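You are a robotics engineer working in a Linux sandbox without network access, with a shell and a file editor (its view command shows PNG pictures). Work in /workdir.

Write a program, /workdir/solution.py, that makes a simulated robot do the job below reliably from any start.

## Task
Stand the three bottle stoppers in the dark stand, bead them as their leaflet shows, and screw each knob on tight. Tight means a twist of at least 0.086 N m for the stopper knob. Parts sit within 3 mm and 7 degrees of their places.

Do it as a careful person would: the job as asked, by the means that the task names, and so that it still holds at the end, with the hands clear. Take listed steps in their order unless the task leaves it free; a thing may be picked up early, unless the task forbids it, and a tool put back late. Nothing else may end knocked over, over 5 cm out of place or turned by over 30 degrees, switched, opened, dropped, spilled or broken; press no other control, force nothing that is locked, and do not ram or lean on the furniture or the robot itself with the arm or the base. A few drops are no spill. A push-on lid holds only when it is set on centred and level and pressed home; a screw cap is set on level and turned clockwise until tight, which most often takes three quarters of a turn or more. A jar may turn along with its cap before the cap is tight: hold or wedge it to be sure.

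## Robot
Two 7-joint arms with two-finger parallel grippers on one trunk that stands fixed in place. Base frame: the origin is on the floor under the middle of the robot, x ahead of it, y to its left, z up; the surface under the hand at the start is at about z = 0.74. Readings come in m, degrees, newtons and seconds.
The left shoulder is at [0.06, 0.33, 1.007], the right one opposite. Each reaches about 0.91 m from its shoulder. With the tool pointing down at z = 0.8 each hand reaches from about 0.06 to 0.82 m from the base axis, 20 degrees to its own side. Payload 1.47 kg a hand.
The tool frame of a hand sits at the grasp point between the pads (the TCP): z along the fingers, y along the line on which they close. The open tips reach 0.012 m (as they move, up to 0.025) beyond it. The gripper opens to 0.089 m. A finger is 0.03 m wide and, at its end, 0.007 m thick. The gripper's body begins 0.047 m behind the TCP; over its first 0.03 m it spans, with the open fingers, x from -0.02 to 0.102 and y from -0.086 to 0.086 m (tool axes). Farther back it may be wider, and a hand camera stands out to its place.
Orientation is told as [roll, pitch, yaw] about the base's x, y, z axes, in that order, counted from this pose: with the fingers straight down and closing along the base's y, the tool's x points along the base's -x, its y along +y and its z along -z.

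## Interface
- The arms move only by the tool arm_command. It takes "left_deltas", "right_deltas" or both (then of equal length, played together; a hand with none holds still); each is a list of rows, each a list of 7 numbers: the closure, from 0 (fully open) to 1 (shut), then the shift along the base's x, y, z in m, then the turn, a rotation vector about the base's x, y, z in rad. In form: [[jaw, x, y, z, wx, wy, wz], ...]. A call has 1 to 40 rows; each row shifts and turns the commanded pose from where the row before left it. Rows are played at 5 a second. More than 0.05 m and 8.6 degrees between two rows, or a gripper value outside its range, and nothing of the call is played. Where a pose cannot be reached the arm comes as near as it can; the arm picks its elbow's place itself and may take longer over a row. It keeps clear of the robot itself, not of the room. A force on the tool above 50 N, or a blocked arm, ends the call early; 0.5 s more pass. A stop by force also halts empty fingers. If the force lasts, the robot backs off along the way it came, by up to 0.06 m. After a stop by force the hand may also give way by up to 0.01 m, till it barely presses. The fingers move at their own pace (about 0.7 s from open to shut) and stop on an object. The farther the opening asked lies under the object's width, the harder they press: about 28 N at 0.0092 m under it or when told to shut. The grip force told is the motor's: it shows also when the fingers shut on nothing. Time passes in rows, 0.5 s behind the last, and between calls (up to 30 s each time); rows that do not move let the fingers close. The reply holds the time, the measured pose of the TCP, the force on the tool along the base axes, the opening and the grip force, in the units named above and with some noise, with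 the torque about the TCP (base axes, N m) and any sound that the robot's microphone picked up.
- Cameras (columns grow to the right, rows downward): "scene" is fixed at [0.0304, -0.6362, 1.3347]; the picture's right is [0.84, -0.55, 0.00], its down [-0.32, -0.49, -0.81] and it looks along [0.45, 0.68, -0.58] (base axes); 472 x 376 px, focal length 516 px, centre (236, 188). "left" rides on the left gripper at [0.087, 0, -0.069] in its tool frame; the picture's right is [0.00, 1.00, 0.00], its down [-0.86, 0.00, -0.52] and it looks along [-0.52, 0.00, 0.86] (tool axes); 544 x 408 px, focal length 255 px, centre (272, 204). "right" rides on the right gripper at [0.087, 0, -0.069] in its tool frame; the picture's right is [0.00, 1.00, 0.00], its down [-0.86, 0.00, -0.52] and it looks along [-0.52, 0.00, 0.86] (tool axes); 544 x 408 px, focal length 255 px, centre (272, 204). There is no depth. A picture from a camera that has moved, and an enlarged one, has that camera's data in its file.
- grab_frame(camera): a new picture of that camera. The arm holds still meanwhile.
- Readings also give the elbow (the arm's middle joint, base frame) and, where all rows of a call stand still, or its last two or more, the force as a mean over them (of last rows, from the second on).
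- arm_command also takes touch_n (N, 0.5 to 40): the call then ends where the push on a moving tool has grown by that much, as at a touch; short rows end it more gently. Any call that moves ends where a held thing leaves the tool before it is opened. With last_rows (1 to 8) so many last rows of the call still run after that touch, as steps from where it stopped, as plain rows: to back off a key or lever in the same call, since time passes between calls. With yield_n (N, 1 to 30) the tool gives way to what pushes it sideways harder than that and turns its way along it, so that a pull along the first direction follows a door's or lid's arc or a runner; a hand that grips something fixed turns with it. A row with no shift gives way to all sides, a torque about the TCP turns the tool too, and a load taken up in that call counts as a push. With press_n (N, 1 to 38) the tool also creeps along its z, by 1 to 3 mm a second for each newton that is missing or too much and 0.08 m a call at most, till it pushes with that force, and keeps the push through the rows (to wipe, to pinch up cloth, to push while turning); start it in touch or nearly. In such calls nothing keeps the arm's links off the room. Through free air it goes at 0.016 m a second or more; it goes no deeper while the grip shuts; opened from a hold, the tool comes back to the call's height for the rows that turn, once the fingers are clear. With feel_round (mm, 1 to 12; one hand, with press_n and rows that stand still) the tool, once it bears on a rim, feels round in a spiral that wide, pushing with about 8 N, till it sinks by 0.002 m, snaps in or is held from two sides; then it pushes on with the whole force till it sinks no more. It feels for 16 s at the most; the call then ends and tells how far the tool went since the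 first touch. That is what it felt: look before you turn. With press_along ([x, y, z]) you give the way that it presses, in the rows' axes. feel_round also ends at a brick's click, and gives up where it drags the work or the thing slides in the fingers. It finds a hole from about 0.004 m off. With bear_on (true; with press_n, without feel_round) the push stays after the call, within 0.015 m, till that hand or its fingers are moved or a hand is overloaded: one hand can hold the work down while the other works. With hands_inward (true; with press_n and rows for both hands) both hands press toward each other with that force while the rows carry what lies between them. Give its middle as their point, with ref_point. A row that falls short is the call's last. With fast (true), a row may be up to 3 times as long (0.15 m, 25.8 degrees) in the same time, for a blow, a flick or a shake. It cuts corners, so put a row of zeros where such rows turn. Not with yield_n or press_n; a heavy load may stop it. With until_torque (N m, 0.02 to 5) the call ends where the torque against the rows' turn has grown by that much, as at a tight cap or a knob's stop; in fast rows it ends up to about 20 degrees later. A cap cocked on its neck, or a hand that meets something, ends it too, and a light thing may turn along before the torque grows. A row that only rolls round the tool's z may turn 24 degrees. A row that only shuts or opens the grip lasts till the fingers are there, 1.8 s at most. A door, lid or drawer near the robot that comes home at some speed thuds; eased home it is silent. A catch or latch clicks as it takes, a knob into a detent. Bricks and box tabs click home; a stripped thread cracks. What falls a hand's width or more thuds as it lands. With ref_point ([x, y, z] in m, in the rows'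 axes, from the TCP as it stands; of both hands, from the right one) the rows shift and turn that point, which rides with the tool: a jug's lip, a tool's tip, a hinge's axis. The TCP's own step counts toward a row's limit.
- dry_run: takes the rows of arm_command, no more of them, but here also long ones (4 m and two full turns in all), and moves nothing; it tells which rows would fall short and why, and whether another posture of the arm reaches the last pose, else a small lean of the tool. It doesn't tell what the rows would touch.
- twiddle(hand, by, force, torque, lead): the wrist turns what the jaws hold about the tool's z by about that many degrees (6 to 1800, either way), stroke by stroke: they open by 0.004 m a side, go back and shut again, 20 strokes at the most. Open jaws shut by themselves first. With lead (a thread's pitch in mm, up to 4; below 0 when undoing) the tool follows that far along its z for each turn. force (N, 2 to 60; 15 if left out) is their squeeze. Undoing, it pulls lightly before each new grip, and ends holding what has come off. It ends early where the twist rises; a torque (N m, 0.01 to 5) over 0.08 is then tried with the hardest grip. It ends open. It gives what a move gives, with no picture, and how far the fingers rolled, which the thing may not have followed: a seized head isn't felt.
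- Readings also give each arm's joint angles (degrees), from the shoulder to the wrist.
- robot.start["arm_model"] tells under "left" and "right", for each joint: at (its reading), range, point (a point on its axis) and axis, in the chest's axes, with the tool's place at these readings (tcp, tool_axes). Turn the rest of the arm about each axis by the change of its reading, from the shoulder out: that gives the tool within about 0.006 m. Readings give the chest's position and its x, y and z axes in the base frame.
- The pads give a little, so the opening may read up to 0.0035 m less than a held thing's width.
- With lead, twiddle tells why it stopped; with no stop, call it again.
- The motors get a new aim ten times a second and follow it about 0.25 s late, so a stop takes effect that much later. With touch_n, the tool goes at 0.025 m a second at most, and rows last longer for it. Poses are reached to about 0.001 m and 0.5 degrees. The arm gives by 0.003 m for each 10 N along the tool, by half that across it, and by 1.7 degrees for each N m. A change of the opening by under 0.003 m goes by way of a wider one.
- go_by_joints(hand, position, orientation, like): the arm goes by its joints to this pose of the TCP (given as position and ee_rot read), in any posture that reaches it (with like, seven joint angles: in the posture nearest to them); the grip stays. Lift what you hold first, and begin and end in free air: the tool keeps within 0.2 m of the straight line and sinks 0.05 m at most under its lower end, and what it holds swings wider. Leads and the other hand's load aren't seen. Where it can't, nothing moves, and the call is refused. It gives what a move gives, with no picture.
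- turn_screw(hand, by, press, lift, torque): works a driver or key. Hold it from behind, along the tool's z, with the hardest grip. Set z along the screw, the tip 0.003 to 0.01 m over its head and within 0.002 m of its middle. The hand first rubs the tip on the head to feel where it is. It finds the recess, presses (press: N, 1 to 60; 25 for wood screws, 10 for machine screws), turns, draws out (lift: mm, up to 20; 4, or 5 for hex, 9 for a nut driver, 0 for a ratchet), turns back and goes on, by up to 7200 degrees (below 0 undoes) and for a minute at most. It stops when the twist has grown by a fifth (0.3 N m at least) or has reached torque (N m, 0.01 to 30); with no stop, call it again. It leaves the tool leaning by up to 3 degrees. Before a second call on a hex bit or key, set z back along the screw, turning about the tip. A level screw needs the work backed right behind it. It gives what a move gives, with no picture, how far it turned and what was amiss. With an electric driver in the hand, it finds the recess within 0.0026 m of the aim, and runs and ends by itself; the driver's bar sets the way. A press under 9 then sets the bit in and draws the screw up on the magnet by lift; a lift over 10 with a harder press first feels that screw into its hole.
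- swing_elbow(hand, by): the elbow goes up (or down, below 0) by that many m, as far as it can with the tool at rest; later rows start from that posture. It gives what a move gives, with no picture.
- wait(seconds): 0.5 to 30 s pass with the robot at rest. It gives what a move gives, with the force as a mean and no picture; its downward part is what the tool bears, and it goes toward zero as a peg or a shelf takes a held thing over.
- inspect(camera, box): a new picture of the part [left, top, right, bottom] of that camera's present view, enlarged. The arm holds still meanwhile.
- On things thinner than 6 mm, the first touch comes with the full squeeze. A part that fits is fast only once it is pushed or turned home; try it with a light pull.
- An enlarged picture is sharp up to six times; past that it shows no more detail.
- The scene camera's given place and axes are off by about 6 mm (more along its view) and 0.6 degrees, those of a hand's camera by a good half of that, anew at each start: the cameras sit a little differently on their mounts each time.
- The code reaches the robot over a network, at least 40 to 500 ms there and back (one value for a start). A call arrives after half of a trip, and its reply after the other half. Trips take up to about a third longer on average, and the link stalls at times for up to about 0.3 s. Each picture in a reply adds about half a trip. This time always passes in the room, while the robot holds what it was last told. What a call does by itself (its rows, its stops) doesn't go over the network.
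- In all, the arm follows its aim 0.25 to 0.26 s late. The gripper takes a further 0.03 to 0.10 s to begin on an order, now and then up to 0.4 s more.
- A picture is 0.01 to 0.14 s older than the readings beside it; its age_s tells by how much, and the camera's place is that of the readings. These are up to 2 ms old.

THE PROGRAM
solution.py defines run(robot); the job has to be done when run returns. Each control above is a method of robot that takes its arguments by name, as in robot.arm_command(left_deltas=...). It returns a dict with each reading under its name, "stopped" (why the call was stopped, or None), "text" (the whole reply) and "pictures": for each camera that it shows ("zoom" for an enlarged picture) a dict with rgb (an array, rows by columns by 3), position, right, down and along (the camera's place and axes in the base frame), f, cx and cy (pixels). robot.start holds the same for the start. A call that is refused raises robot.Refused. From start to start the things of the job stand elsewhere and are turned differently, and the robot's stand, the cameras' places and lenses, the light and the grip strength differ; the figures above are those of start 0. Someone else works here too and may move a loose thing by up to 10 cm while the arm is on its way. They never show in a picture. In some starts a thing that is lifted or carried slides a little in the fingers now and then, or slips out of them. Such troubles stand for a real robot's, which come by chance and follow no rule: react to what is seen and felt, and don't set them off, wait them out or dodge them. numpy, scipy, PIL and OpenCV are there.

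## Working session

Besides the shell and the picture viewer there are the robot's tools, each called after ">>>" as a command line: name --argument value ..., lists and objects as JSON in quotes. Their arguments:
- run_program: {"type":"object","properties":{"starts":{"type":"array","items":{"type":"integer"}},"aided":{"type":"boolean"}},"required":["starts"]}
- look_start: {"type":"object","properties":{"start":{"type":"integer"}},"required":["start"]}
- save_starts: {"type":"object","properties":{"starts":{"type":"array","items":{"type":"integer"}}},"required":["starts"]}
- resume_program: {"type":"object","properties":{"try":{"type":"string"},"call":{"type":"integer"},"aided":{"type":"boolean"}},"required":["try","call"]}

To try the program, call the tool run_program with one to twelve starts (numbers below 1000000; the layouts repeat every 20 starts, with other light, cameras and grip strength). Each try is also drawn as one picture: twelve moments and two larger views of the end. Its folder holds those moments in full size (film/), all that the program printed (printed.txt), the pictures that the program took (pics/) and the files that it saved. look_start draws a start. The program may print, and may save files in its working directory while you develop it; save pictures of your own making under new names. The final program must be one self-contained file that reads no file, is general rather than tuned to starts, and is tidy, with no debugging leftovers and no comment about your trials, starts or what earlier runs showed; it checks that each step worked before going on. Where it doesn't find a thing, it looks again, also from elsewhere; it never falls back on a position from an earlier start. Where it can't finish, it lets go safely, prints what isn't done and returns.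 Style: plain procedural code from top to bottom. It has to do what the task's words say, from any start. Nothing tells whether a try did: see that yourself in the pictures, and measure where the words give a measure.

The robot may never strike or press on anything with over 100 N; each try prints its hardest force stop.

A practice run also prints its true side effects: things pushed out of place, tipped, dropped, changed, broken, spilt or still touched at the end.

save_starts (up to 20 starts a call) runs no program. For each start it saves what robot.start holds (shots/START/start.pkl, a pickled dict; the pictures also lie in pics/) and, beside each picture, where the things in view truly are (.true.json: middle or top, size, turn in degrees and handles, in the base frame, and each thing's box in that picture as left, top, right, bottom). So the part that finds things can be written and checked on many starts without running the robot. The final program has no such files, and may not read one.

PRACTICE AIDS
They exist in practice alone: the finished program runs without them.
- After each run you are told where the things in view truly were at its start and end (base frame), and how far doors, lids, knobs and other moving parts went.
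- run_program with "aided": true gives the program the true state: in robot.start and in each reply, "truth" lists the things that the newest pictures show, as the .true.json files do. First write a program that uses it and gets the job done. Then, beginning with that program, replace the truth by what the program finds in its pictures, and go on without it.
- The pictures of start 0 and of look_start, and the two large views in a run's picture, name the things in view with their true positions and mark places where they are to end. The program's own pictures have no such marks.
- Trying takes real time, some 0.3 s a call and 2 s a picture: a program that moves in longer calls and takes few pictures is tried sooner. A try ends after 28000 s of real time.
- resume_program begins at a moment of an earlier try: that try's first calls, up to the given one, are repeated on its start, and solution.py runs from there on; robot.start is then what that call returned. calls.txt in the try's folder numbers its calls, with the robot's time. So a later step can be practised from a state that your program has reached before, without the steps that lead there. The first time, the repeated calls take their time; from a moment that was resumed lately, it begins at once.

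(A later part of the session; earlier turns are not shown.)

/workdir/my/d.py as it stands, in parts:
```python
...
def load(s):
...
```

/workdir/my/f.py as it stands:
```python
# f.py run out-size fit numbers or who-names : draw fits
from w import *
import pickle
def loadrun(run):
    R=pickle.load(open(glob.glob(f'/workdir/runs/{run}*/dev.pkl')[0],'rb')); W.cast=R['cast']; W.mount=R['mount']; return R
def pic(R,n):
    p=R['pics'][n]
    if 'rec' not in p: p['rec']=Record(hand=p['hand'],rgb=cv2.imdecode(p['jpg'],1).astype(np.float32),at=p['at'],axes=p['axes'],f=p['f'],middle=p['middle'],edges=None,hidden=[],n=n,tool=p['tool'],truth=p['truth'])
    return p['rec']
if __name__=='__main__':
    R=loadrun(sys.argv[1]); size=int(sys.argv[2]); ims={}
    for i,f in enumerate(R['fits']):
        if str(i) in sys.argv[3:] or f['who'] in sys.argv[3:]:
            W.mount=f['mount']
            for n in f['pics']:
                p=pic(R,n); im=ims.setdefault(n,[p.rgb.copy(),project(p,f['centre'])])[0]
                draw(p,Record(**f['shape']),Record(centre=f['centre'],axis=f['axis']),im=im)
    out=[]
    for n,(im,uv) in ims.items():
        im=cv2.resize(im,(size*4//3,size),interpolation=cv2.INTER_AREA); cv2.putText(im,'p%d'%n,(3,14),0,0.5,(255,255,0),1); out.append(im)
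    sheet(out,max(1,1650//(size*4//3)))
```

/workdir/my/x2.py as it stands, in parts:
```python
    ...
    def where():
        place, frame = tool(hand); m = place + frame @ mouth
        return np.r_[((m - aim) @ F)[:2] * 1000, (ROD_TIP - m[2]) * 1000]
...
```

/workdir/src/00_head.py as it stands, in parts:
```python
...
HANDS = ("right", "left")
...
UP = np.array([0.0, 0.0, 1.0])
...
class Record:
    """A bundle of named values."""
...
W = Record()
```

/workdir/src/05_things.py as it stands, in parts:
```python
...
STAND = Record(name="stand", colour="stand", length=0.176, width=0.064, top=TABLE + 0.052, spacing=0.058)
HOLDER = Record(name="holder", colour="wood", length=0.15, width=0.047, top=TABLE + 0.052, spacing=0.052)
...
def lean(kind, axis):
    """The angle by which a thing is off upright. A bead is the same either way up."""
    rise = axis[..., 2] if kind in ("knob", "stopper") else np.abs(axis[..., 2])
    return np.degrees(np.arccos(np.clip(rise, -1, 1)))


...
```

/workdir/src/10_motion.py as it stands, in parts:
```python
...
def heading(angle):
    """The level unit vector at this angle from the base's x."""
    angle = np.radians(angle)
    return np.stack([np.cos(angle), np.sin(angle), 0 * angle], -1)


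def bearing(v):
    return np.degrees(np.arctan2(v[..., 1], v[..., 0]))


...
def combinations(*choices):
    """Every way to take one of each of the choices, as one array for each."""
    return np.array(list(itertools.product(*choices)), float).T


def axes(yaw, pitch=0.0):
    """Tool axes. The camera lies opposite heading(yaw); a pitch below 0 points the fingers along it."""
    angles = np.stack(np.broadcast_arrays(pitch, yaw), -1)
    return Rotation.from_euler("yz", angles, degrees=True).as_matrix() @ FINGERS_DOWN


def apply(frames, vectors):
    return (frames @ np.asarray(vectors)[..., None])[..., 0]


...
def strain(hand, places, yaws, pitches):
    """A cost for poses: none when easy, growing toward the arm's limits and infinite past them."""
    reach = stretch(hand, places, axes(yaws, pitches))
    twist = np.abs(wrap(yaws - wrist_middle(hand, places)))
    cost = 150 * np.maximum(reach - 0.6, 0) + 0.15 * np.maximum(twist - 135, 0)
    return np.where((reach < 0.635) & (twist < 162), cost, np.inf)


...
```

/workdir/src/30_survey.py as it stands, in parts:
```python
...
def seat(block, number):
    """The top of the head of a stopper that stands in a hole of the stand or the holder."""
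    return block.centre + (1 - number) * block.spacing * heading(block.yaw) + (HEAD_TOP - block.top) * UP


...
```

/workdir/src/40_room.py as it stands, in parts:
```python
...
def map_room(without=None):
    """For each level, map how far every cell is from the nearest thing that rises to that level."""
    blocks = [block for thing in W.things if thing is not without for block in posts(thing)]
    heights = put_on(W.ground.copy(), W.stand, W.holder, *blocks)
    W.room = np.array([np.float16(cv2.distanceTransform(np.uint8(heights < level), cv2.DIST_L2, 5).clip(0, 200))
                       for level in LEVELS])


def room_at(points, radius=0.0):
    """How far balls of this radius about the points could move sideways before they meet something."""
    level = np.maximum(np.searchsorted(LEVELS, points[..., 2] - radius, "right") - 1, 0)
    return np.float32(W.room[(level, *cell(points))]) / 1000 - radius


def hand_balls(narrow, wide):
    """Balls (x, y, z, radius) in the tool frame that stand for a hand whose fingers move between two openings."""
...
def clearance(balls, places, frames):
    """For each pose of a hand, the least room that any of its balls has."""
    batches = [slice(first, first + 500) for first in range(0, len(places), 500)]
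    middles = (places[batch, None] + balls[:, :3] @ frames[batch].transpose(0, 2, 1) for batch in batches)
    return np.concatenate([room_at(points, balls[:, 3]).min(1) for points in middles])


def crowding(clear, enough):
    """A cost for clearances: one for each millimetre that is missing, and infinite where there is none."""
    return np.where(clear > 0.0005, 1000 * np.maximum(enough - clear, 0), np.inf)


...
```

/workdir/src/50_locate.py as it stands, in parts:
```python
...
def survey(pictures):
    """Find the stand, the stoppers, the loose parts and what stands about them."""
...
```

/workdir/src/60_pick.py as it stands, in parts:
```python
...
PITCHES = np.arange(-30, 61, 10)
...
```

View /workdir/my/a.png

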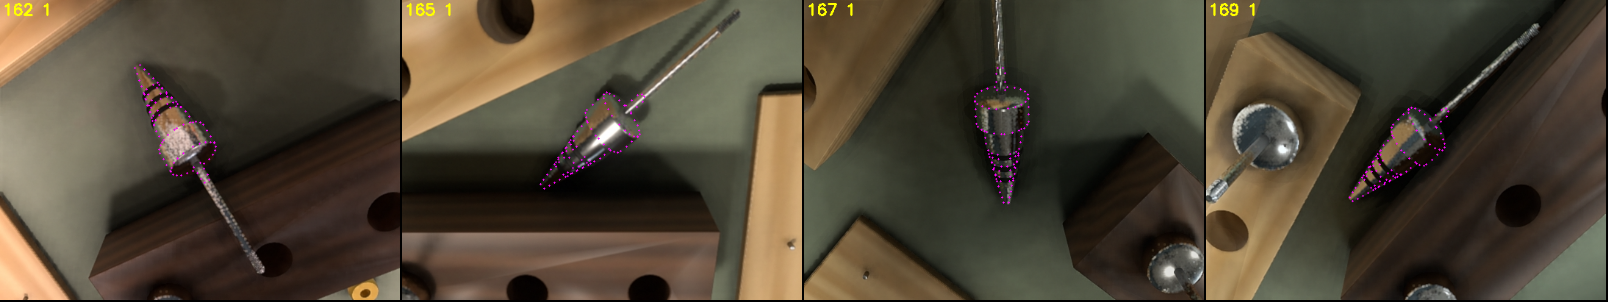

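```bash
cd /workdir/my; cat > n15.py <<'E'
from f import *
W.shoulder={'left':np.array([0.06,0.33,1.007]),'right':np.array([0.06,-0.33,1.007])}
W.arm={h:Record(held=None) for h in HANDS}; W.failures=1
def case(c):
    W.things=[Record(**t) for t in c['things']]; W.stand,W.holder,W.ground,W.mat=Record(**c['stand']),Record(**c['holder']),c['ground'],Record(**c['mat'])
    return next(t for t in W.things if t.kind=='stopper' and t.number==c['number'])
if __name__=='__main__':
  for c in pickle.load(open('cases.pkl','rb')):
    s=case(c); map_room(s); tipped=lean('stopper',s.axis); print(c['r'],'lean %d'%tipped)
    for turn in (0,180):
      for p in range(-40,71,10):
        along,aside,deep=combinations((0.021,0.031,0.041,0.051,0.056),(0,-0.008,0.008),(0.015,0.021))
        fr=axes(bearing(s.axis)+turn+0*along,p); place=s.centre+np.outer(along,s.axis)-apply(fr,np.c_[aside,0*aside,deep])
        cl=clearance(hand_balls(0,0.012),place,fr); ih=s.axis@fr[0]; sink=np.degrees(np.arctan2(ih[0],-ih[2])); res=[]
        for h in HANDS:
            ok=(cl>0.0005)&np.isfinite(strain(h,place+0.085*UP,bearing(s.axis)+turn+0*along,p))
            if ok.any():
                b=np.where(ok,cl,-1).argmax(); yaws=np.arange(0,360,10); f2=axes(yaws,sink); pl=seat(W.stand,s.number)-f2@((s.centre-place[b])@fr[0])
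                n=np.isfinite(crowding(clearance(hand_balls(0,0.014),pl,f2),0.015)+strain(h,pl,yaws,sink)).sum()
                res.append('%s n%d clear %.0f (al %d as %d dp %d) sinkyaws %d'%(h[0],ok.sum(),cl[b]*1000,along[b]*1000,aside[b]*1000,deep[b]*1000,n))
        if res: print('  turn',turn,'pitch',p,'sink %d'%sink,' | '.join(res))
E
python n15.py
```

```text
162 lean 54
  turn 0 pitch -40 sink -94 l n7 clear 17 (al 51 as 8 dp 21) sinkyaws 1
  turn 0 pitch -30 sink -84 l n9 clear 19 (al 56 as -8 dp 21) sinkyaws 8
  turn 0 pitch -20 sink -74 r n9 clear 14 (al 51 as -8 dp 21) sinkyaws 15 | l n10 clear 14 (al 51 as -8 dp 21) sinkyaws 10
  turn 0 pitch -10 sink -64 r n8 clear 9 (al 41 as -8 dp 21) sinkyaws 16 | l n8 clear 9 (al 41 as -8 dp 21) sinkyaws 12
  turn 0 pitch 0 sink -54 r n6 clear 4 (al 51 as -8 dp 21) sinkyaws 18 | l n6 clear 4 (al 51 as -8 dp 21) sinkyaws 15
  turn 0 pitch 10 sink -44 r n5 clear 4 (al 51 as -8 dp 21) sinkyaws 20 | l n5 clear 4 (al 51 as -8 dp 21) sinkyaws 26
  turn 0 pitch 20 sink -34 r n5 clear 7 (al 56 as 8 dp 21) sinkyaws 24 | l n5 clear 7 (al 56 as 8 dp 21) sinkyaws 32
  turn 0 pitch 30 sink -24 r n6 clear 13 (al 56 as 8 dp 21) sinkyaws 33 | l n6 clear 13 (al 56 as 8 dp 21) sinkyaws 32
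  turn 0 pitch 40 sink -14 r n6 clear 15 (al 56 as 0 dp 21) sinkyaws 33 | l n6 clear 15 (al 56 as 0 dp 21) sinkyaws 32
  turn 0 pitch 50 sink -4 r n5 clear 21 (al 56 as 0 dp 21) sinkyaws 33 | l n5 clear 21 (al 56 as 0 dp 21) sinkyaws 32
  turn 0 pitch 60 sink 5 r n5 clear 25 (al 56 as -8 dp 21) sinkyaws 33 | l n5 clear 25 (al 56 as -8 dp 21) sinkyaws 32
  turn 0 pitch 70 sink 15 r n5 clear 26 (al 56 as -8 dp 15) sinkyaws 33 | l n5 clear 26 (al 56 as -8 dp 15) sinkyaws 32
  turn 180 pitch -40 sink 14 r n6 clear 15 (al 56 as 0 dp 21) sinkyaws 33 | l n6 clear 15 (al 56 as 0 dp 21) sinkyaws 32
  turn 180 pitch -30 sink 24 r n6 clear 13 (al 56 as -8 dp 21) sinkyaws 33 | l n6 clear 13 (al 56 as -8 dp 21) sinkyaws 32
  turn 180 pitch -20 sink 34 r n5 clear 7 (al 56 as -8 dp 21) sinkyaws 27 | l n5 clear 7 (al 56 as -8 dp 21) sinkyaws 32
  turn 180 pitch -10 sink 44 r n5 clear 4 (al 51 as 8 dp 21) sinkyaws 24 | l n5 clear 4 (al 51 as 8 dp 21) sinkyaws 29
  turn 180 pitch 0 sink 54 r n6 clear 4 (al 51 as -8 dp 21) sinkyaws 23 | l n6 clear 4 (al 51 as -8 dp 21) sinkyaws 26
  turn 180 pitch 10 sink 64 r n8 clear 9 (al 41 as 8 dp 21) sinkyaws 19 | l n8 clear 9 (al 41 as 8 dp 21) sinkyaws 15
  turn 180 pitch 20 sink 74 r n9 clear 14 (al 51 as 8 dp 21) sinkyaws 18 | l n10 clear 14 (al 51 as 8 dp 21) sinkyaws 13
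  turn 180 pitch 30 sink 84 l n9 clear 20 (al 56 as 8 dp 21) sinkyaws 14
  turn 180 pitch 40 sink 94 l n7 clear 17 (al 51 as -8 dp 21) sinkyaws 13
165 lean 78
  turn 0 pitch -20 sink -98 r n2 clear 1 (al 21 as 8 dp 21) sinkyaws 0
  turn 0 pitch -10 sink -88 r n2 clear 3 (al 21 as -8 dp 15) sinkyaws 0
  turn 180 pitch 10 sink 88 r n2 clear 3 (al 21 as 8 dp 21) sinkyaws 12 | l n2 clear 3 (al 21 as 8 dp 21) sinkyaws 6
  turn 180 pitch 20 sink 98 r n9 clear 3 (al 21 as 0 dp 15) sinkyaws 0 | l n9 clear 3 (al 21 as 0 dp 15) sinkyaws 0
  turn 180 pitch 30 sink 108 r n3 clear 4 (al 21 as 0 dp 21) sinkyaws 0 | l n3 clear 4 (al 21 as 0 dp 21) sinkyaws 0
167 lean 77
  turn 0 pitch -40 sink -117 r n6 clear 4 (al 21 as -8 dp 21) sinkyaws 0
  turn 0 pitch -30 sink -107 r n10 clear 4 (al 31 as 0 dp 21) sinkyaws 0
  turn 0 pitch -20 sink -97 r n12 clear 12 (al 21 as -8 dp 21) sinkyaws 0
  turn 0 pitch -10 sink -87 r n12 clear 16 (al 21 as -8 dp 21) sinkyaws 0
  turn 0 pitch 0 sink -77 r n6 clear 11 (al 21 as -8 dp 15) sinkyaws 0
  turn 180 pitch 20 sink 97 r n4 clear 10 (al 21 as 0 dp 21) sinkyaws 0 | l n4 clear 10 (al 21 as 0 dp 21) sinkyaws 0
  turn 180 pitch 30 sink 107 r n10 clear 5 (al 31 as 8 dp 15) sinkyaws 0 | l n10 clear 5 (al 31 as 8 dp 15) sinkyaws 0
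  turn 180 pitch 40 sink 117 r n10 clear 4 (al 21 as -8 dp 15) sinkyaws 0 | l n10 clear 4 (al 21 as -8 dp 15) sinkyaws 0
  turn 180 pitch 50 sink 127 r n4 clear 4 (al 21 as -8 dp 15) sinkyaws 0 | l n4 clear 4 (al 21 as -8 dp 15) sinkyaws 0
169 lean 77
```

```bash
cd /workdir/my; cat > n16.py <<'E'
from n15 import *
rng=np.random.default_rng(0); T=[]
for r in sorted(glob.glob('../runs/028*/dev.pkl')):
    R=loadrun(r.split('/')[2]); ps=[pic(R,i) for i in range(8)]; W.failures=0; res=[]
    W.stand, W.holder = Record(**vars(STAND), yaw=90), Record(**vars(HOLDER), yaw=90)
    W.stoppers=[Record(kind="stopper", number=n, axis=UP, beads=[], placed=False, capped=False) for n in range(3)]; survey(ps)
    for number in range(3):
        s=W.stoppers[number]; map_room(s); n=0
        for _ in range(400):
            a=heading(rng.uniform(0,360))*np.sin(np.radians(77))+UP*np.cos(np.radians(77)); u=rng.uniform()
            c=(u*seat(W.stand,number)+(1-u)*seat(W.holder,number)+rng.normal(0,0.035,3))*[1,1,0]+0.7555*UP
            if room_at(c+np.outer([-0.057,-0.04,-0.025,-0.007,0.02,0.04,0.06],a)+0.004*UP).__sub__([0.001,0.005,0.008,0.012,0.002,0.002,0.002]).min()<0: continue
            turn,p,along,aside,deep=combinations((0,180),PITCHES,(0.021,0.031,0.041,0.051),(0,-0.008,0.008),(0.015,0.021))
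            yaw=bearing(a)+turn; fr=axes(yaw,p); place=c+np.outer(along,a)-apply(fr,np.c_[aside,0*aside,deep]); ih=a@fr; sink=np.degrees(np.arctan2(ih[:,0],-ih[:,2]))
            st=np.isfinite(np.minimum(*[strain(h,place+0.085*UP,yaw,p) for h in HANDS]))
            head=((c-0.007*a-place)[:,None]@fr)[:,0]; st&=cdist(head,hand_balls(0,0.014)[:,:3]).min(1)>0.0145
            ok=(clearance(hand_balls(0,0.014),place,fr)>0.001)&st; ok2=(clearance(hand_balls(0,0.009),place,fr)>0.001)&st
            d=(turn==0)&(sink>-61)
            res.append([(ok&d&(deep<0.02)&(along>0.03)).any(),(ok&d&(along>0.03)).any(),(ok&(turn==0)&(along>0.03)).any(),(ok&(turn==0)).any(),(ok&(along>0.03)).any(),ok.any(),(ok2&(turn==0)).any(),ok2.any()]); n+=1
            if n==12: break
        s.centre=seat(W.stand,number)
    print(r[8:20],len(res),np.mean(res,0)); T+=res
print(np.mean(T,0))
E
python n16.py
```

```text
028_start180 32 [0.56 0.66 0.81 0.81 0.81 0.81 0.81 0.81]
028_start181 36 [0.36 0.42 0.53 0.56 0.53 0.56 0.67 0.67]
028_start183 36 [0.72 0.81 0.89 0.89 0.92 0.92 0.92 0.94]
028_start184 36 [0.61 0.67 0.75 0.75 0.78 0.81 0.78 0.81]
028_start185 36 [0.39 0.44 0.61 0.61 0.61 0.61 0.67 0.67]
028_start186 36 [0.72 0.78 0.86 0.86 0.86 0.86 0.86 0.86]
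028_start191 36 [0.5  0.56 0.72 0.72 0.78 0.78 0.83 0.83]
028_start193 36 [0.64 0.67 0.92 0.92 0.94 0.94 0.94 0.97]
028_start195 36 [0.39 0.5  0.61 0.61 0.69 0.69 0.69 0.75]
028_start199 36 [0.58 0.72 0.78 0.78 0.78 0.78 0.92 0.92]
[0.55 0.62 0.75 0.75 0.77 0.78 0.81 0.82]
```

```bash
cd /workdir && ls && wc -l src/*.py solution.py && cat src/*.py | diff - solution.py && diff solution.py runs/036_start210/solution.py && echo same && ls runs | tail -30
```

```text
log.txt
mk.sh
my
pics
runs
shots
solution.py
src
src_bak_0700
src_bak_0820
start0
    39 src/00_head.py
    93 src/05_things.py
   185 src/10_motion.py
   181 src/20_pictures.py
   199 src/30_survey.py
   167 src/40_room.py
   167 src/50_locate.py
   150 src/60_pick.py
   410 src/70_job.py
  1591 solution.py
  3182 total
same
032_start160
032_start161
032_start162
032_start163
032_start164
032_start165
032_start167
032_start169
033_start163
034_start200
034_start201
034_start202
034_start203
034_start204
034_start205
034_start206
034_start207
034_start208
034_start209
035_start4
036_start210
036_start211
036_start212
036_start213
036_start214
036_start215
036_start216
036_start217
036_start218
036_start219
```

```bash
cd /workdir && cat src/00_head.py src/05_things.py src/10_motion.py src/20_pictures.py
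```

```text
"""Stand three bottle stoppers in the dark stand, bead them and screw their knobs tight.

Lengths are in metres and angles in degrees, in the robot's base frame unless told otherwise.
"""
import itertools

import cv2
import numpy as np
from scipy import ndimage
from scipy.optimize import least_squares
from scipy.spatial.distance import cdist
from scipy.spatial.transform import Rotation

HANDS = ("right", "left")
SIDE = {"left": 1, "right": -1}
OTHER = {"left": "right", "right": "left"}
UP = np.array([0.0, 0.0, 1.0])
FINGERS_DOWN = np.diag([-1.0, 1.0, -1.0])
FULL_OPENING = 0.089
TIP_REACH = 0.0253          # the finger ends beyond the TCP when they hold a small thing
PAD = 0.015                 # half the width of a finger
CRUISE = 0.92               # a height of the TCP at which the fingers clear the stoppers
CAMERA_AT = np.array([0.087, 0.0, -0.069])
CAMERA_AXES = np.array([[0.0, 1.0, 0.0], [-0.856, 0.0, -0.517], [-0.517, 0.0, 0.856]]).T


class Record:
    """A bundle of named values."""

    def __init__(self, **values):
        vars(self).update(values)


class Trouble(Exception):
    """A step cannot be done."""


# All that is known while the job runs; begin() fills it.
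W = Record()


# ---------------------------------------------------------------- the things of the job

TABLE = 0.74
STAND = Record(name="stand", colour="stand", length=0.176, width=0.064, top=TABLE + 0.052, spacing=0.058)
HOLDER = Record(name="holder", colour="wood", length=0.15, width=0.047, top=TABLE + 0.052, spacing=0.052)

BOARD_TOP, PIN_TOP = TABLE + 0.009, TABLE + 0.016
HEAD_TOP, ROD_TIP, KNOB_SEATED = TABLE + 0.066, TABLE + 0.127, TABLE + 0.128      # of a standing stopper
TIGHT = 0.13        # N m; the twist given to a knob, well over the 0.086 that is asked for
LEAFLET_LEAN, LEAFLET_TOP, CLUTTER_TOP = 20, TABLE + 0.32, TABLE + 0.055
PINS = np.array(list(itertools.product((-0.0825, -0.0275, 0.0275, 0.0825), (-0.028, 0.028))))
MAP_CORNER, MAP_SIZE = np.array([0.1, -0.48]), (760, 1000)

# Red over green and blue over green, as logarithms.
COLOUR = {"wood": (0.15, -0.25), "mat": (-0.09, -0.08), "cloth": (-0.09, 0.15), "stand": (0.26, -0.14),
          "white": (0.0, 0.01), "knob": (-0.01, 0.04), "gold": (0.18, -0.62), "glaring gold": (0.0, -0.52),
          "orange": (0.6, -1.0), "red": (1.05, -0.1), "green": (-0.68, -0.5), "blue": (-0.5, 0.67)}


def turned(profile, creases=(), mouths=()):
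    """A turned shape from (radius, height) pairs in mm, bottom first.

    Creases are the numbers of the pairs that show as a line; mouths are circles in its end faces.
    """
    profile = np.array(profile) / 1000
    return Record(profile=profile, creases=creases, mouths=np.reshape(mouths, (-1, 2)) / 1000,
                  radius=profile[:, 0].max(), height=np.ptp(profile[:, 1]))


def bead(diameter, height, face):
    """A bead whose side is an arc between two flat faces of this diameter."""
    arc = 2 * np.arctan2(diameter - face, height)
    angles = np.linspace(-arc, arc, 9)
    bulge = height / 2 / np.sin(arc)
    side = np.c_[diameter / 2 - bulge * (1 - np.cos(angles)), bulge * np.sin(angles)]
    mouths = [(radius, end * (height / 2 - sunk)) for end in (-1, 1) for radius, sunk in ((3.3, 0), (2.4, 0.9))]
    return turned([(0, -height / 2), *side, (0, height / 2)], (1, 9), mouths)


# A part's origin is its middle, a stopper's the top of its head.
ROD = [(1.9, 54), (1.91, 60), (0.8, 61), (0, 61)]
HEAD = [(12.3, -14), (12.3, -2.4), (1.9, 0)]
RINGED_CONE = [(0, -59), *((13.3 + z / 5, z) for z in (-59, -43.7, -41, -36.7, -34, -29.6, -27, -24)), (8.8, -14)]
SHAPE = {"gold": bead(17.9, 10, 16), "white": bead(16.1, 14, 10.4), "blue": bead(21.9, 20, 7),
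         "orange": bead(27.8, 26, 7), "green": bead(23.5, 12, 18.8), "red": bead(18.4, 22, 14),
         "knob": turned([(0, -8), (5.5, -8), (5.5, -5), (8.8, -3.8), (8.8, 4.8), (4.7, 8), (0, 8)],
                        (1, 2, 3, 4, 5), [(2, -8)]),
         "stopper": turned([(0, -14), *HEAD, *ROD], (2, 4, 5))}
PARTS = [kind for kind in SHAPE if kind != "stopper"]
GREY = ("white", "knob")        # only a close look tells these two apart
CONE_AND_HEAD = turned([*RINGED_CONE, *HEAD, (1.9, 10), (0, 10)], (2, 3, 4, 5, 6, 7, 11))
HOLE = turned([(0, 0), (9.5, 0), (0, 0.01)])

# The score with which a fit of each shape is sure. Half of it is enough where the thing is expected.
SURE = {"gold": 0.45, "white": 0.45, "blue": 0.4, "orange": 0.4, "green": 0.45, "red": 0.4,
        "knob": 0.2, "stopper": 0.16, "hole": 0.2}

# The beads of the leaflet, from the head of each stopper up; the stoppers from left to right.
PATTERNS = (("gold", "blue", "gold", "white"), ("white", "orange", "white"), ("green", "gold", "red", "gold"))


def extent(shape, rise):
    """How far a shape reaches from its origin in a direction that has this share along its axis."""
    rise = np.clip(rise, -1, 1)[..., None]
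    return (shape.profile[:, 0] * np.sqrt(1 - rise ** 2) + shape.profile[:, 1] * rise).max(-1)


def lean(kind, axis):
    """The angle by which a thing is off upright. A bead is the same either way up."""
    rise = axis[..., 2] if kind in ("knob", "stopper") else np.abs(axis[..., 2])
    return np.degrees(np.arccos(np.clip(rise, -1, 1)))


def stack_top(stopper):
    return HEAD_TOP + sum(SHAPE[kind].height for kind in stopper.beads)


def plumb(thing, height):
    """The place at this height on the plumb line through a thing."""
    return np.array([*thing.centre[:2], height])


def upper_end(stopper):
    """The shape of a stopper from its uppermost bead up."""
    if not stopper.beads:
        return SHAPE["stopper"]
    top, below = (stack_top(stopper) - HEAD_TOP) * 1000, SHAPE[stopper.beads[-1]]
    side = 1000 * (below.profile[:-1] - [0, below.height / 2]) + [0, top]
    if stopper.capped:
        return turned([*side, *(1000 * SHAPE["knob"].profile[1:] + [0, top + 8.5])], (9, 11, 12, 13, 14))
    return turned([*side, (1.9, top), *ROD], (9, 11, 12))


# ---------------------------------------------------------------- moving the arms

def unit(v):
    return v / max(np.linalg.norm(v), 1e-12)


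def heading(angle):
    """The level unit vector at this angle from the base's x."""
    angle = np.radians(angle)
    return np.stack([np.cos(angle), np.sin(angle), 0 * angle], -1)


def bearing(v):
    return np.degrees(np.arctan2(v[..., 1], v[..., 0]))


def wrap(angle):
    return (angle + 180) % 360 - 180


def combinations(*choices):
    """Every way to take one of each of the choices, as one array for each."""
    return np.array(list(itertools.product(*choices)), float).T


def axes(yaw, pitch=0.0):
    """Tool axes. The camera lies opposite heading(yaw); a pitch below 0 points the fingers along it."""
    angles = np.stack(np.broadcast_arrays(pitch, yaw), -1)
    return Rotation.from_euler("yz", angles, degrees=True).as_matrix() @ FINGERS_DOWN


def apply(frames, vectors):
    return (frames @ np.asarray(vectors)[..., None])[..., 0]


def note(reply):
    W.now.update(reply)
    return reply


def tool(hand):
    """The measured place and axes of a hand."""
    turn = Rotation.from_euler("xyz", W.now[hand + "_ee_rot"], degrees=True).as_matrix()
    return np.array(W.now[hand + "_position"]), turn @ FINGERS_DOWN


def opening(hand):
    return W.now[hand + "_gripper_width"]


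def tool_at(hand, joints):
    """The place and axes that a hand has at these joint angles."""
    model = W.robot.start["arm_model"][hand]
    place, frame = np.array(model["tcp"]), np.array(model["tool_axes"]).T
    for angle, point, axis in reversed(list(zip(np.subtract(joints, model["at"]), model["point"], model["axis"]))):
        turn = Rotation.from_rotvec(angle * np.array(axis), degrees=True).as_matrix()
        place, frame = point + turn @ (place - point), turn @ frame
    return place + W.robot.start["chest position"], frame


def carrier(thing):
    """The hand that holds a thing, or None."""
    return next((hand for hand, arm in W.arm.items() if arm.held and arm.held.thing is thing), None)


def wrist_middle(hand, place):
    """The yaw at which the wrist is in the middle of its one turn, at this place."""
    return bearing(place - W.shoulder[hand]) + SIDE[hand] * 180


def wrist_yaw(hand, place, yaw):
    """The same yaw, counted within the one turn that the wrist has at this place."""
    middle = wrist_middle(hand, place)
    return middle + wrap(yaw - middle)


def stretch(hand, places, frames):
    """How far the wrist is from the shoulder in these poses."""
    inward = W.shoulder[hand] - places + 0.247 * frames[..., 2]
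    along = (inward * frames[..., 2]).sum(-1)
    return np.hypot(along, np.sqrt((inward ** 2).sum(-1) - along ** 2) - 0.076)


def strain(hand, places, yaws, pitches):
    """A cost for poses: none when easy, growing toward the arm's limits and infinite past them."""
    reach = stretch(hand, places, axes(yaws, pitches))
    twist = np.abs(wrap(yaws - wrist_middle(hand, places)))
    cost = 150 * np.maximum(reach - 0.6, 0) + 0.15 * np.maximum(twist - 135, 0)
    return np.where((reach < 0.635) & (twist < 162), cost, np.inf)


def command(hand, place, frame):
    """Keep a hand's commanded pose."""
    arm = W.arm[hand]
    arm.place, arm.axes = place, frame
    arm.yaw += wrap(bearing(frame[:, 1]) - 90 - arm.yaw)
    arm.pitch = -np.degrees(np.arctan2(frame[:, 2] @ heading(arm.yaw), -frame[2, 2]))


def between(start, end, step, turn):
    """Evenly spaced poses after start and up to end; a pose is (place, yaw, pitch)."""
    shift, swing = np.linalg.norm(end[0] - start[0]), np.hypot(end[1] - start[1], end[2] - start[2])
    count = max(1, int(np.ceil(max(shift / step, swing / turn))))
    return [tuple(a + (b - a) * part / count for a, b in zip(start, end)) for part in range(1, count + 1)]


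def path(hand, poses, step, turn):
    """The places, yaws and pitches on the way through poses, with a short rest at each."""
    arm = W.arm[hand]
    way = [(arm.place, arm.yaw, arm.pitch)]
    for pose in poses:
        way += between(way[-1], pose, step, turn) + [pose]
    return [np.array(values) for values in zip(*way[1:])]


def rows_to(hand, poses, step, turn):
    arm = W.arm[hand]
    places, yaws, pitches = path(hand, poses, step, turn)
    frames = Rotation.from_matrix([arm.axes, *axes(yaws, pitches)])
    turns = (frames[1:] * frames[:-1].inv()).as_rotvec()
    return np.c_[np.full(len(places), arm.jaw), np.diff([arm.place, *places], axis=0), turns].round(7).tolist()


def play(hand, rows, **options):
    """Play rows on one hand. Returns why they were stopped, or None."""
    arm = W.arm[hand]
    for first in range(0, len(rows), 40):
        batch = rows[first:first + 40]
        reply = note(W.robot.arm_command(**{hand + "_deltas": batch}, **options))
        for row in batch:
            command(hand, arm.place + row[1:4], Rotation.from_rotvec(row[4:]).as_matrix() @ arm.axes)
        fell_short = np.linalg.norm(tool(hand)[0] - arm.place) > 0.012
        stopped = reply["stopped"] or ("the arm fell short" if fell_short else None)
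        if stopped:
            command(hand, *tool(hand))
        if arm.held and opening(hand) < arm.held.width / 2:
            arm.held = None
            raise Trouble("it slipped out of the fingers")
        if stopped:
            return stopped
    return None


def go(hand, *poses):
    """Move freely through poses."""
    stopped = play(hand, rows_to(hand, poses, 0.04, 8))
    if stopped:
        raise Trouble(stopped)


def go_by_joints(hand, place, frame, like):
    """Move to a pose in free air, in the posture nearest to these joint angles."""
    angles = Rotation.from_matrix(frame @ FINGERS_DOWN).as_euler("xyz", degrees=True)
    note(W.robot.go_by_joints(hand=hand, position=place.tolist(), orientation=angles.tolist(), like=like.tolist()))
    command(hand, *tool(hand))


def shift(hand, by, step=0.02, **options):
    """Move the tool in a straight line without turning it. Returns why it was stopped, or None."""
    arm = W.arm[hand]
    return play(hand, rows_to(hand, [(arm.place + by, arm.yaw, arm.pitch)], step, 8), **options)


def settle(hand, target, point, **options):
    """Bring a point of the tool onto a target by small corrections, unless it touches something."""
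    for gain in (1, 0.6, 0.4, 0.3):
        place, frame = tool(hand)
        error = target - place - frame @ point
        if np.linalg.norm(error) < 0.0004 or shift(hand, gain * error, **options):
            return


def press_down(hand, force):
    """Press what the hand holds straight down for a moment."""
    play(hand, [[W.arm[hand].jaw, 0, 0, 0, 0, 0, 0]] * 8, press_n=force, press_along=[0, 0, -1])
    command(hand, *tool(hand))


def set_fingers(hand, width):
    """Open the fingers to a width, or shut them with 0, and wait for them."""
    arm = W.arm[hand]
    arm.jaw, arm.held = float(1 - width / FULL_OPENING), None
    play(hand, [[arm.jaw, 0, 0, 0, 0, 0, 0]])


# ---------------------------------------------------------------- pictures

def snap(hand, box):
    """An enlarged picture of a box of the hand camera's view."""
    shot = W.robot.inspect(camera=hand, box=[int(round(edge)) for edge in box])["pictures"]["zoom"]
    return Record(hand=hand, rgb=np.asarray(shot["rgb"], np.float32), at=np.array(shot["position"]),
                  axes=np.array([shot["right"], shot["down"], shot["along"]]).T, f=shot["f"],
                  middle=np.array([shot["cx"], shot["cy"]]) - 0.5, edges=None, hidden=[])


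def snap_at(hand, places, radius):
    """A picture that takes in everything within this radius of one or more places."""
    tcp, frame = tool(hand)
    view = W.view[hand]
    local = (np.atleast_2d(places) - tcp - frame @ CAMERA_AT) @ frame @ CAMERA_AXES
    pixels = view.size / 2 + view.f * local[:, :2] / local[:, 2:]
    margin = view.f * radius * np.linalg.norm(local, axis=1, keepdims=True) / local[:, 2:] ** 2
    low, high = (pixels - margin).min(0), (pixels + margin).max(0)
    half = view.size / 2 * np.clip(((high - low) / view.size).max(), 1 / 6, 1)
    middle = np.clip((low + high) / 2, half, view.size - half)
    return snap(hand, [*(middle - half), *(middle + half)])


def eye(picture):
    """The camera's place and axes, with the measured error of its mount taken out."""
    mount = W.mount[picture.hand]
    return picture.at + picture.axes @ mount[:3], picture.axes @ Rotation.from_rotvec(mount[3:]).as_matrix()


def project(picture, points):
    at, frame = eye(picture)
    local = (points - at) @ frame
    return picture.middle + picture.f * local[..., :2] / local[..., 2:]


def sample(image, pixels):
    """Image values at a rows x columns x 2 array of pixels."""
    return cv2.remap(image, np.asarray(pixels, np.float32), None, cv2.INTER_LINEAR)


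def tones(picture):
    """For each pixel: red over green, blue over green and brightness, as logarithms, without colour cast."""
    red, green, blue = np.log(picture.rgb + 4).transpose(2, 0, 1)
    cast = W.cast[picture.hand][:, None, None] * (picture.rgb[..., 1] < 250)      # overexposed pixels have none
    return np.float32(np.dstack([red - green - cast[0], blue - green - cast[1], np.log(picture.rgb.mean(2) + 4)]))


def measure_cast(hand, pictures):
    """Find a camera's colour cast as the shift that best explains both the wood and the mat."""
    W.cast[hand] = np.zeros(2)
    colours = np.concatenate([tones(picture)[::3, ::3, :2].reshape(-1, 2) for picture in pictures])
    bins = np.arange(-1, 1, 0.005)
    counts = ndimage.gaussian_filter(np.histogram2d(*colours.T, bins=[bins, bins])[0], 3)
    wood, mat = (ndimage.shift(counts, -np.array(COLOUR[name]) / 0.005, order=1) for name in ("wood", "mat"))
    W.cast[hand] = bins[list(np.unravel_index(np.argmax(wood * mat), counts.shape))]


def likeness(tone, name):
    """How well each pixel has the named colour, from 0 to 1. Its hue counts more than its strength."""
    strength = float(np.hypot(*COLOUR[name]))
    red, blue = (value / strength for value in COLOUR[name])
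    along = tone[..., 0] * red + tone[..., 1] * blue - strength
    across = tone[..., 0] * blue - tone[..., 1] * red
    return np.exp(-0.5 * ((along / (0.04 + 0.22 * strength)) ** 2 + (across / (0.04 + 0.1 * strength)) ** 2))


def edges(picture):
    """A coarse and a fine field of the picture's sharp edges: the direction of each, doubled, as a vector."""
    if picture.edges is None:
        image = cv2.GaussianBlur(np.log(picture.rgb + 40), (0, 0), 1.2)
        down, right = np.gradient(image, axis=(0, 1))
        power = (right ** 2 + down ** 2).sum(2)
        sharp = np.clip((np.sqrt(power) / (cv2.GaussianBlur(np.sqrt(power), (0, 0), 2.5) + 1e-6) - 0.9) / 0.3, 0, 1)
        field = np.dstack([(right ** 2 - down ** 2).sum(2), 2 * (right * down).sum(2)])
        field *= (sharp / (ndimage.maximum_filter(power, 5) + 3 * np.median(power) + 2e-5))[..., None]
        picture.edges = [cv2.GaussianBlur(field, (0, 0), blur) for blur in (4.0, 1.4)]
        picture.light = cv2.GaussianBlur(np.log(picture.rgb.mean(2) + 10), (0, 0), 3)
    return picture.edges


def outline(shape, centre, axis, at):
    """Points on the visible edges of a turned shape, and a near point on the same edge for each."""
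    radius, height = shape.profile.T
    above = (at - centre) @ axis
    front = at - centre - above * axis + 1e-7
    away, front = np.linalg.norm(front), unit(front)
    widens, rises = np.diff(radius), np.diff(height) + 1e-9
    reach = np.arccos(np.clip((radius[:-1] + widens / rises * (above - height[:-1])) / away, -1, 1))

    # Edges are straight pieces in (radius, height, angle from the front).
    chain = np.c_[np.repeat(shape.profile, 2, axis=0)[1:-1], np.repeat(reach, 2)]
    pieces = list(zip(chain, chain[1:]))
    pieces += [([*shape.profile[k], 0], [*shape.profile[k], min(reach[k - 1:k + 1])]) for k in shape.creases]
    pieces += [([r, z, 0], [r, z, np.pi]) for r, z in shape.mouths if (above - z) * np.sign(z) > 0]
    first, last = np.array(pieces).transpose(1, 0, 2)
    length = np.linalg.norm((last - first) * np.c_[np.ones((len(first), 2)), first[:, 0]], axis=1)
    length[(first[:, 2] == last[:, 2]) & (np.sin(first[:, 2]) < 1e-6)] = 0
    spacing = length.sum() / 56
    marks = (np.arange(56) + 0.5) * spacing
    index = np.searchsorted(np.cumsum(length), marks)
    way = (last - first)[index] / length[index, None]
    spots = last[index] - way * (np.cumsum(length)[index] - marks)[:, None]
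    pairs = np.array([spots, spots + way * spacing / 10])

    r, z, angle = np.concatenate([pairs, pairs * [1, 1, -1]], axis=1).T
    local = np.stack([r * np.cos(angle), r * np.sin(angle), z], -1)
    ray = local[:, :1] + unit([away, 0, above]) * np.arange(0.001, 0.03, 0.001)[:, None]
    hidden = np.hypot(ray[..., 0], ray[..., 1]) < np.interp(ray[..., 2], height, radius, 0, 0) - 0.0005
    hidden &= np.abs(ray[..., 2] - height[[0, -1]].mean()) < np.ptp(height) / 2 - 0.0003
    points = centre + local[~hidden.any(1)] @ np.array([front, np.cross(axis, front), axis])
    return points[:, 0], points[:, 1]


def moved(points, centre, shifts, turns):
    return points + shifts[:, None] + np.cross(turns[:, None], points - centre)


def scores(shape, pictures, centre, axis, shifts, turns, fine):
    """How much of the shape's edges the pictures show after each of these small shifts and turns."""
    total = 0
    for picture in pictures:
        at, frame = eye(picture)
        points, near = outline(shape, centre, axis, at)
        pixels = project(picture, points)
        along = 10 * (project(picture, near) - pixels)
        angle, length = 2 * np.arctan2(along[:, 1], along[:, 0]), np.linalg.norm(along, axis=1)
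        scale = picture.f / ((centre - at) @ frame[:, 2])

        # Edges that fall on the same line in the picture count only once.
        reach = max(0.0005 * scale, 0.6 * length.max())
        crowd = np.exp(-0.5 * (cdist(pixels, pixels) / reach) ** 2) @ length / (2.5 * reach)
        weight = length / np.maximum(crowd, 1) / (scale * (2 * shape.radius + shape.height) * np.pi / 2)

        field = sample(edges(picture)[fine], project(picture, moved(points, centre, shifts, turns)))
        total = total + (-field[..., 0] * np.cos(angle) - field[..., 1] * np.sin(angle) - 0.04 * (1 + fine)) @ weight

        # A mouth that faces the camera is darker than the face to either side of it.
        facing = unit(at - centre) @ axis
        if abs(facing) > 0.3 and np.any(shape.mouths[:, 1] * facing > 0):
            mouth = centre + np.sign(facing) * shape.height / 2 * axis
            spots = mouth + np.outer([0, -0.0045, 0.0045], unit(np.cross(axis, at - centre)))
            light = sample(picture.light, project(picture, moved(spots, centre, shifts, turns)))
            total = total + np.clip(0.2 * (light[:, 1:].min(1) - light[:, 0]), -0.1, 0.1)
    return total / len(pictures)


def by_score(things):
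    return sorted(things, key=lambda thing: -thing.score)


def best_on_grid(shape, pictures, centre, axis, slack, frame, fine):
    """The best pose on a coarse or a fine grid that reaches as far as slack along the frame's axes."""
    counts = np.ceil(slack / (0.0004 if fine else max(0.001, slack.min() / 8))).astype(int)
    grid = combinations(*[np.arange(-n, n + 1) / max(n, 1) for n in counts]).T * slack @ frame.T
    score = scores(shape, pictures, centre, axis, grid, np.zeros((1, 3)), fine)
    return Record(centre=centre + grid[score.argmax()], axis=np.array(axis), score=score.max(), fine=fine)


def fit(shape, pictures, centre, ways, slack, tilt=0.0, frame=np.eye(3)):
    """Where a shape is in the pictures, with a score from 0 to 1.

    It is sought within slack of the centre along the frame's axes, with its own axis along one of
    the ways; tilt tells how far it may turn from that about the frame's axes.
    """
    slack, tilt = np.ones(3) * slack, np.radians(np.ones(3) * tilt)
    found = by_score(best_on_grid(shape, pictures, centre, way, slack, frame, 0) for way in ways)[:5]
    if len(ways) == 1:
        found.append(best_on_grid(shape, pictures, centre, ways[0], slack, frame, 1))
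    random = np.random.default_rng(0)
    for pose in found:
        for count in range(4 * pose.fine, 14):
            steps = 0.78 ** count * random.standard_normal((150, 6)) * np.r_[np.minimum(slack, 0.001), tilt]
            shifts, turns = steps[:, :3] @ frame.T, steps[:, 3:] @ frame.T
            score = scores(shape, pictures, pose.centre, pose.axis, shifts, turns, int(count > 2))
            best = np.argsort(score)[-6:]
            pose.centre = pose.centre + shifts[best].mean(0)
            pose.axis = Rotation.from_rotvec(turns[best].mean(0)).apply(pose.axis)
            pose.score = score[best].mean()
    return by_score(found)[0]
```

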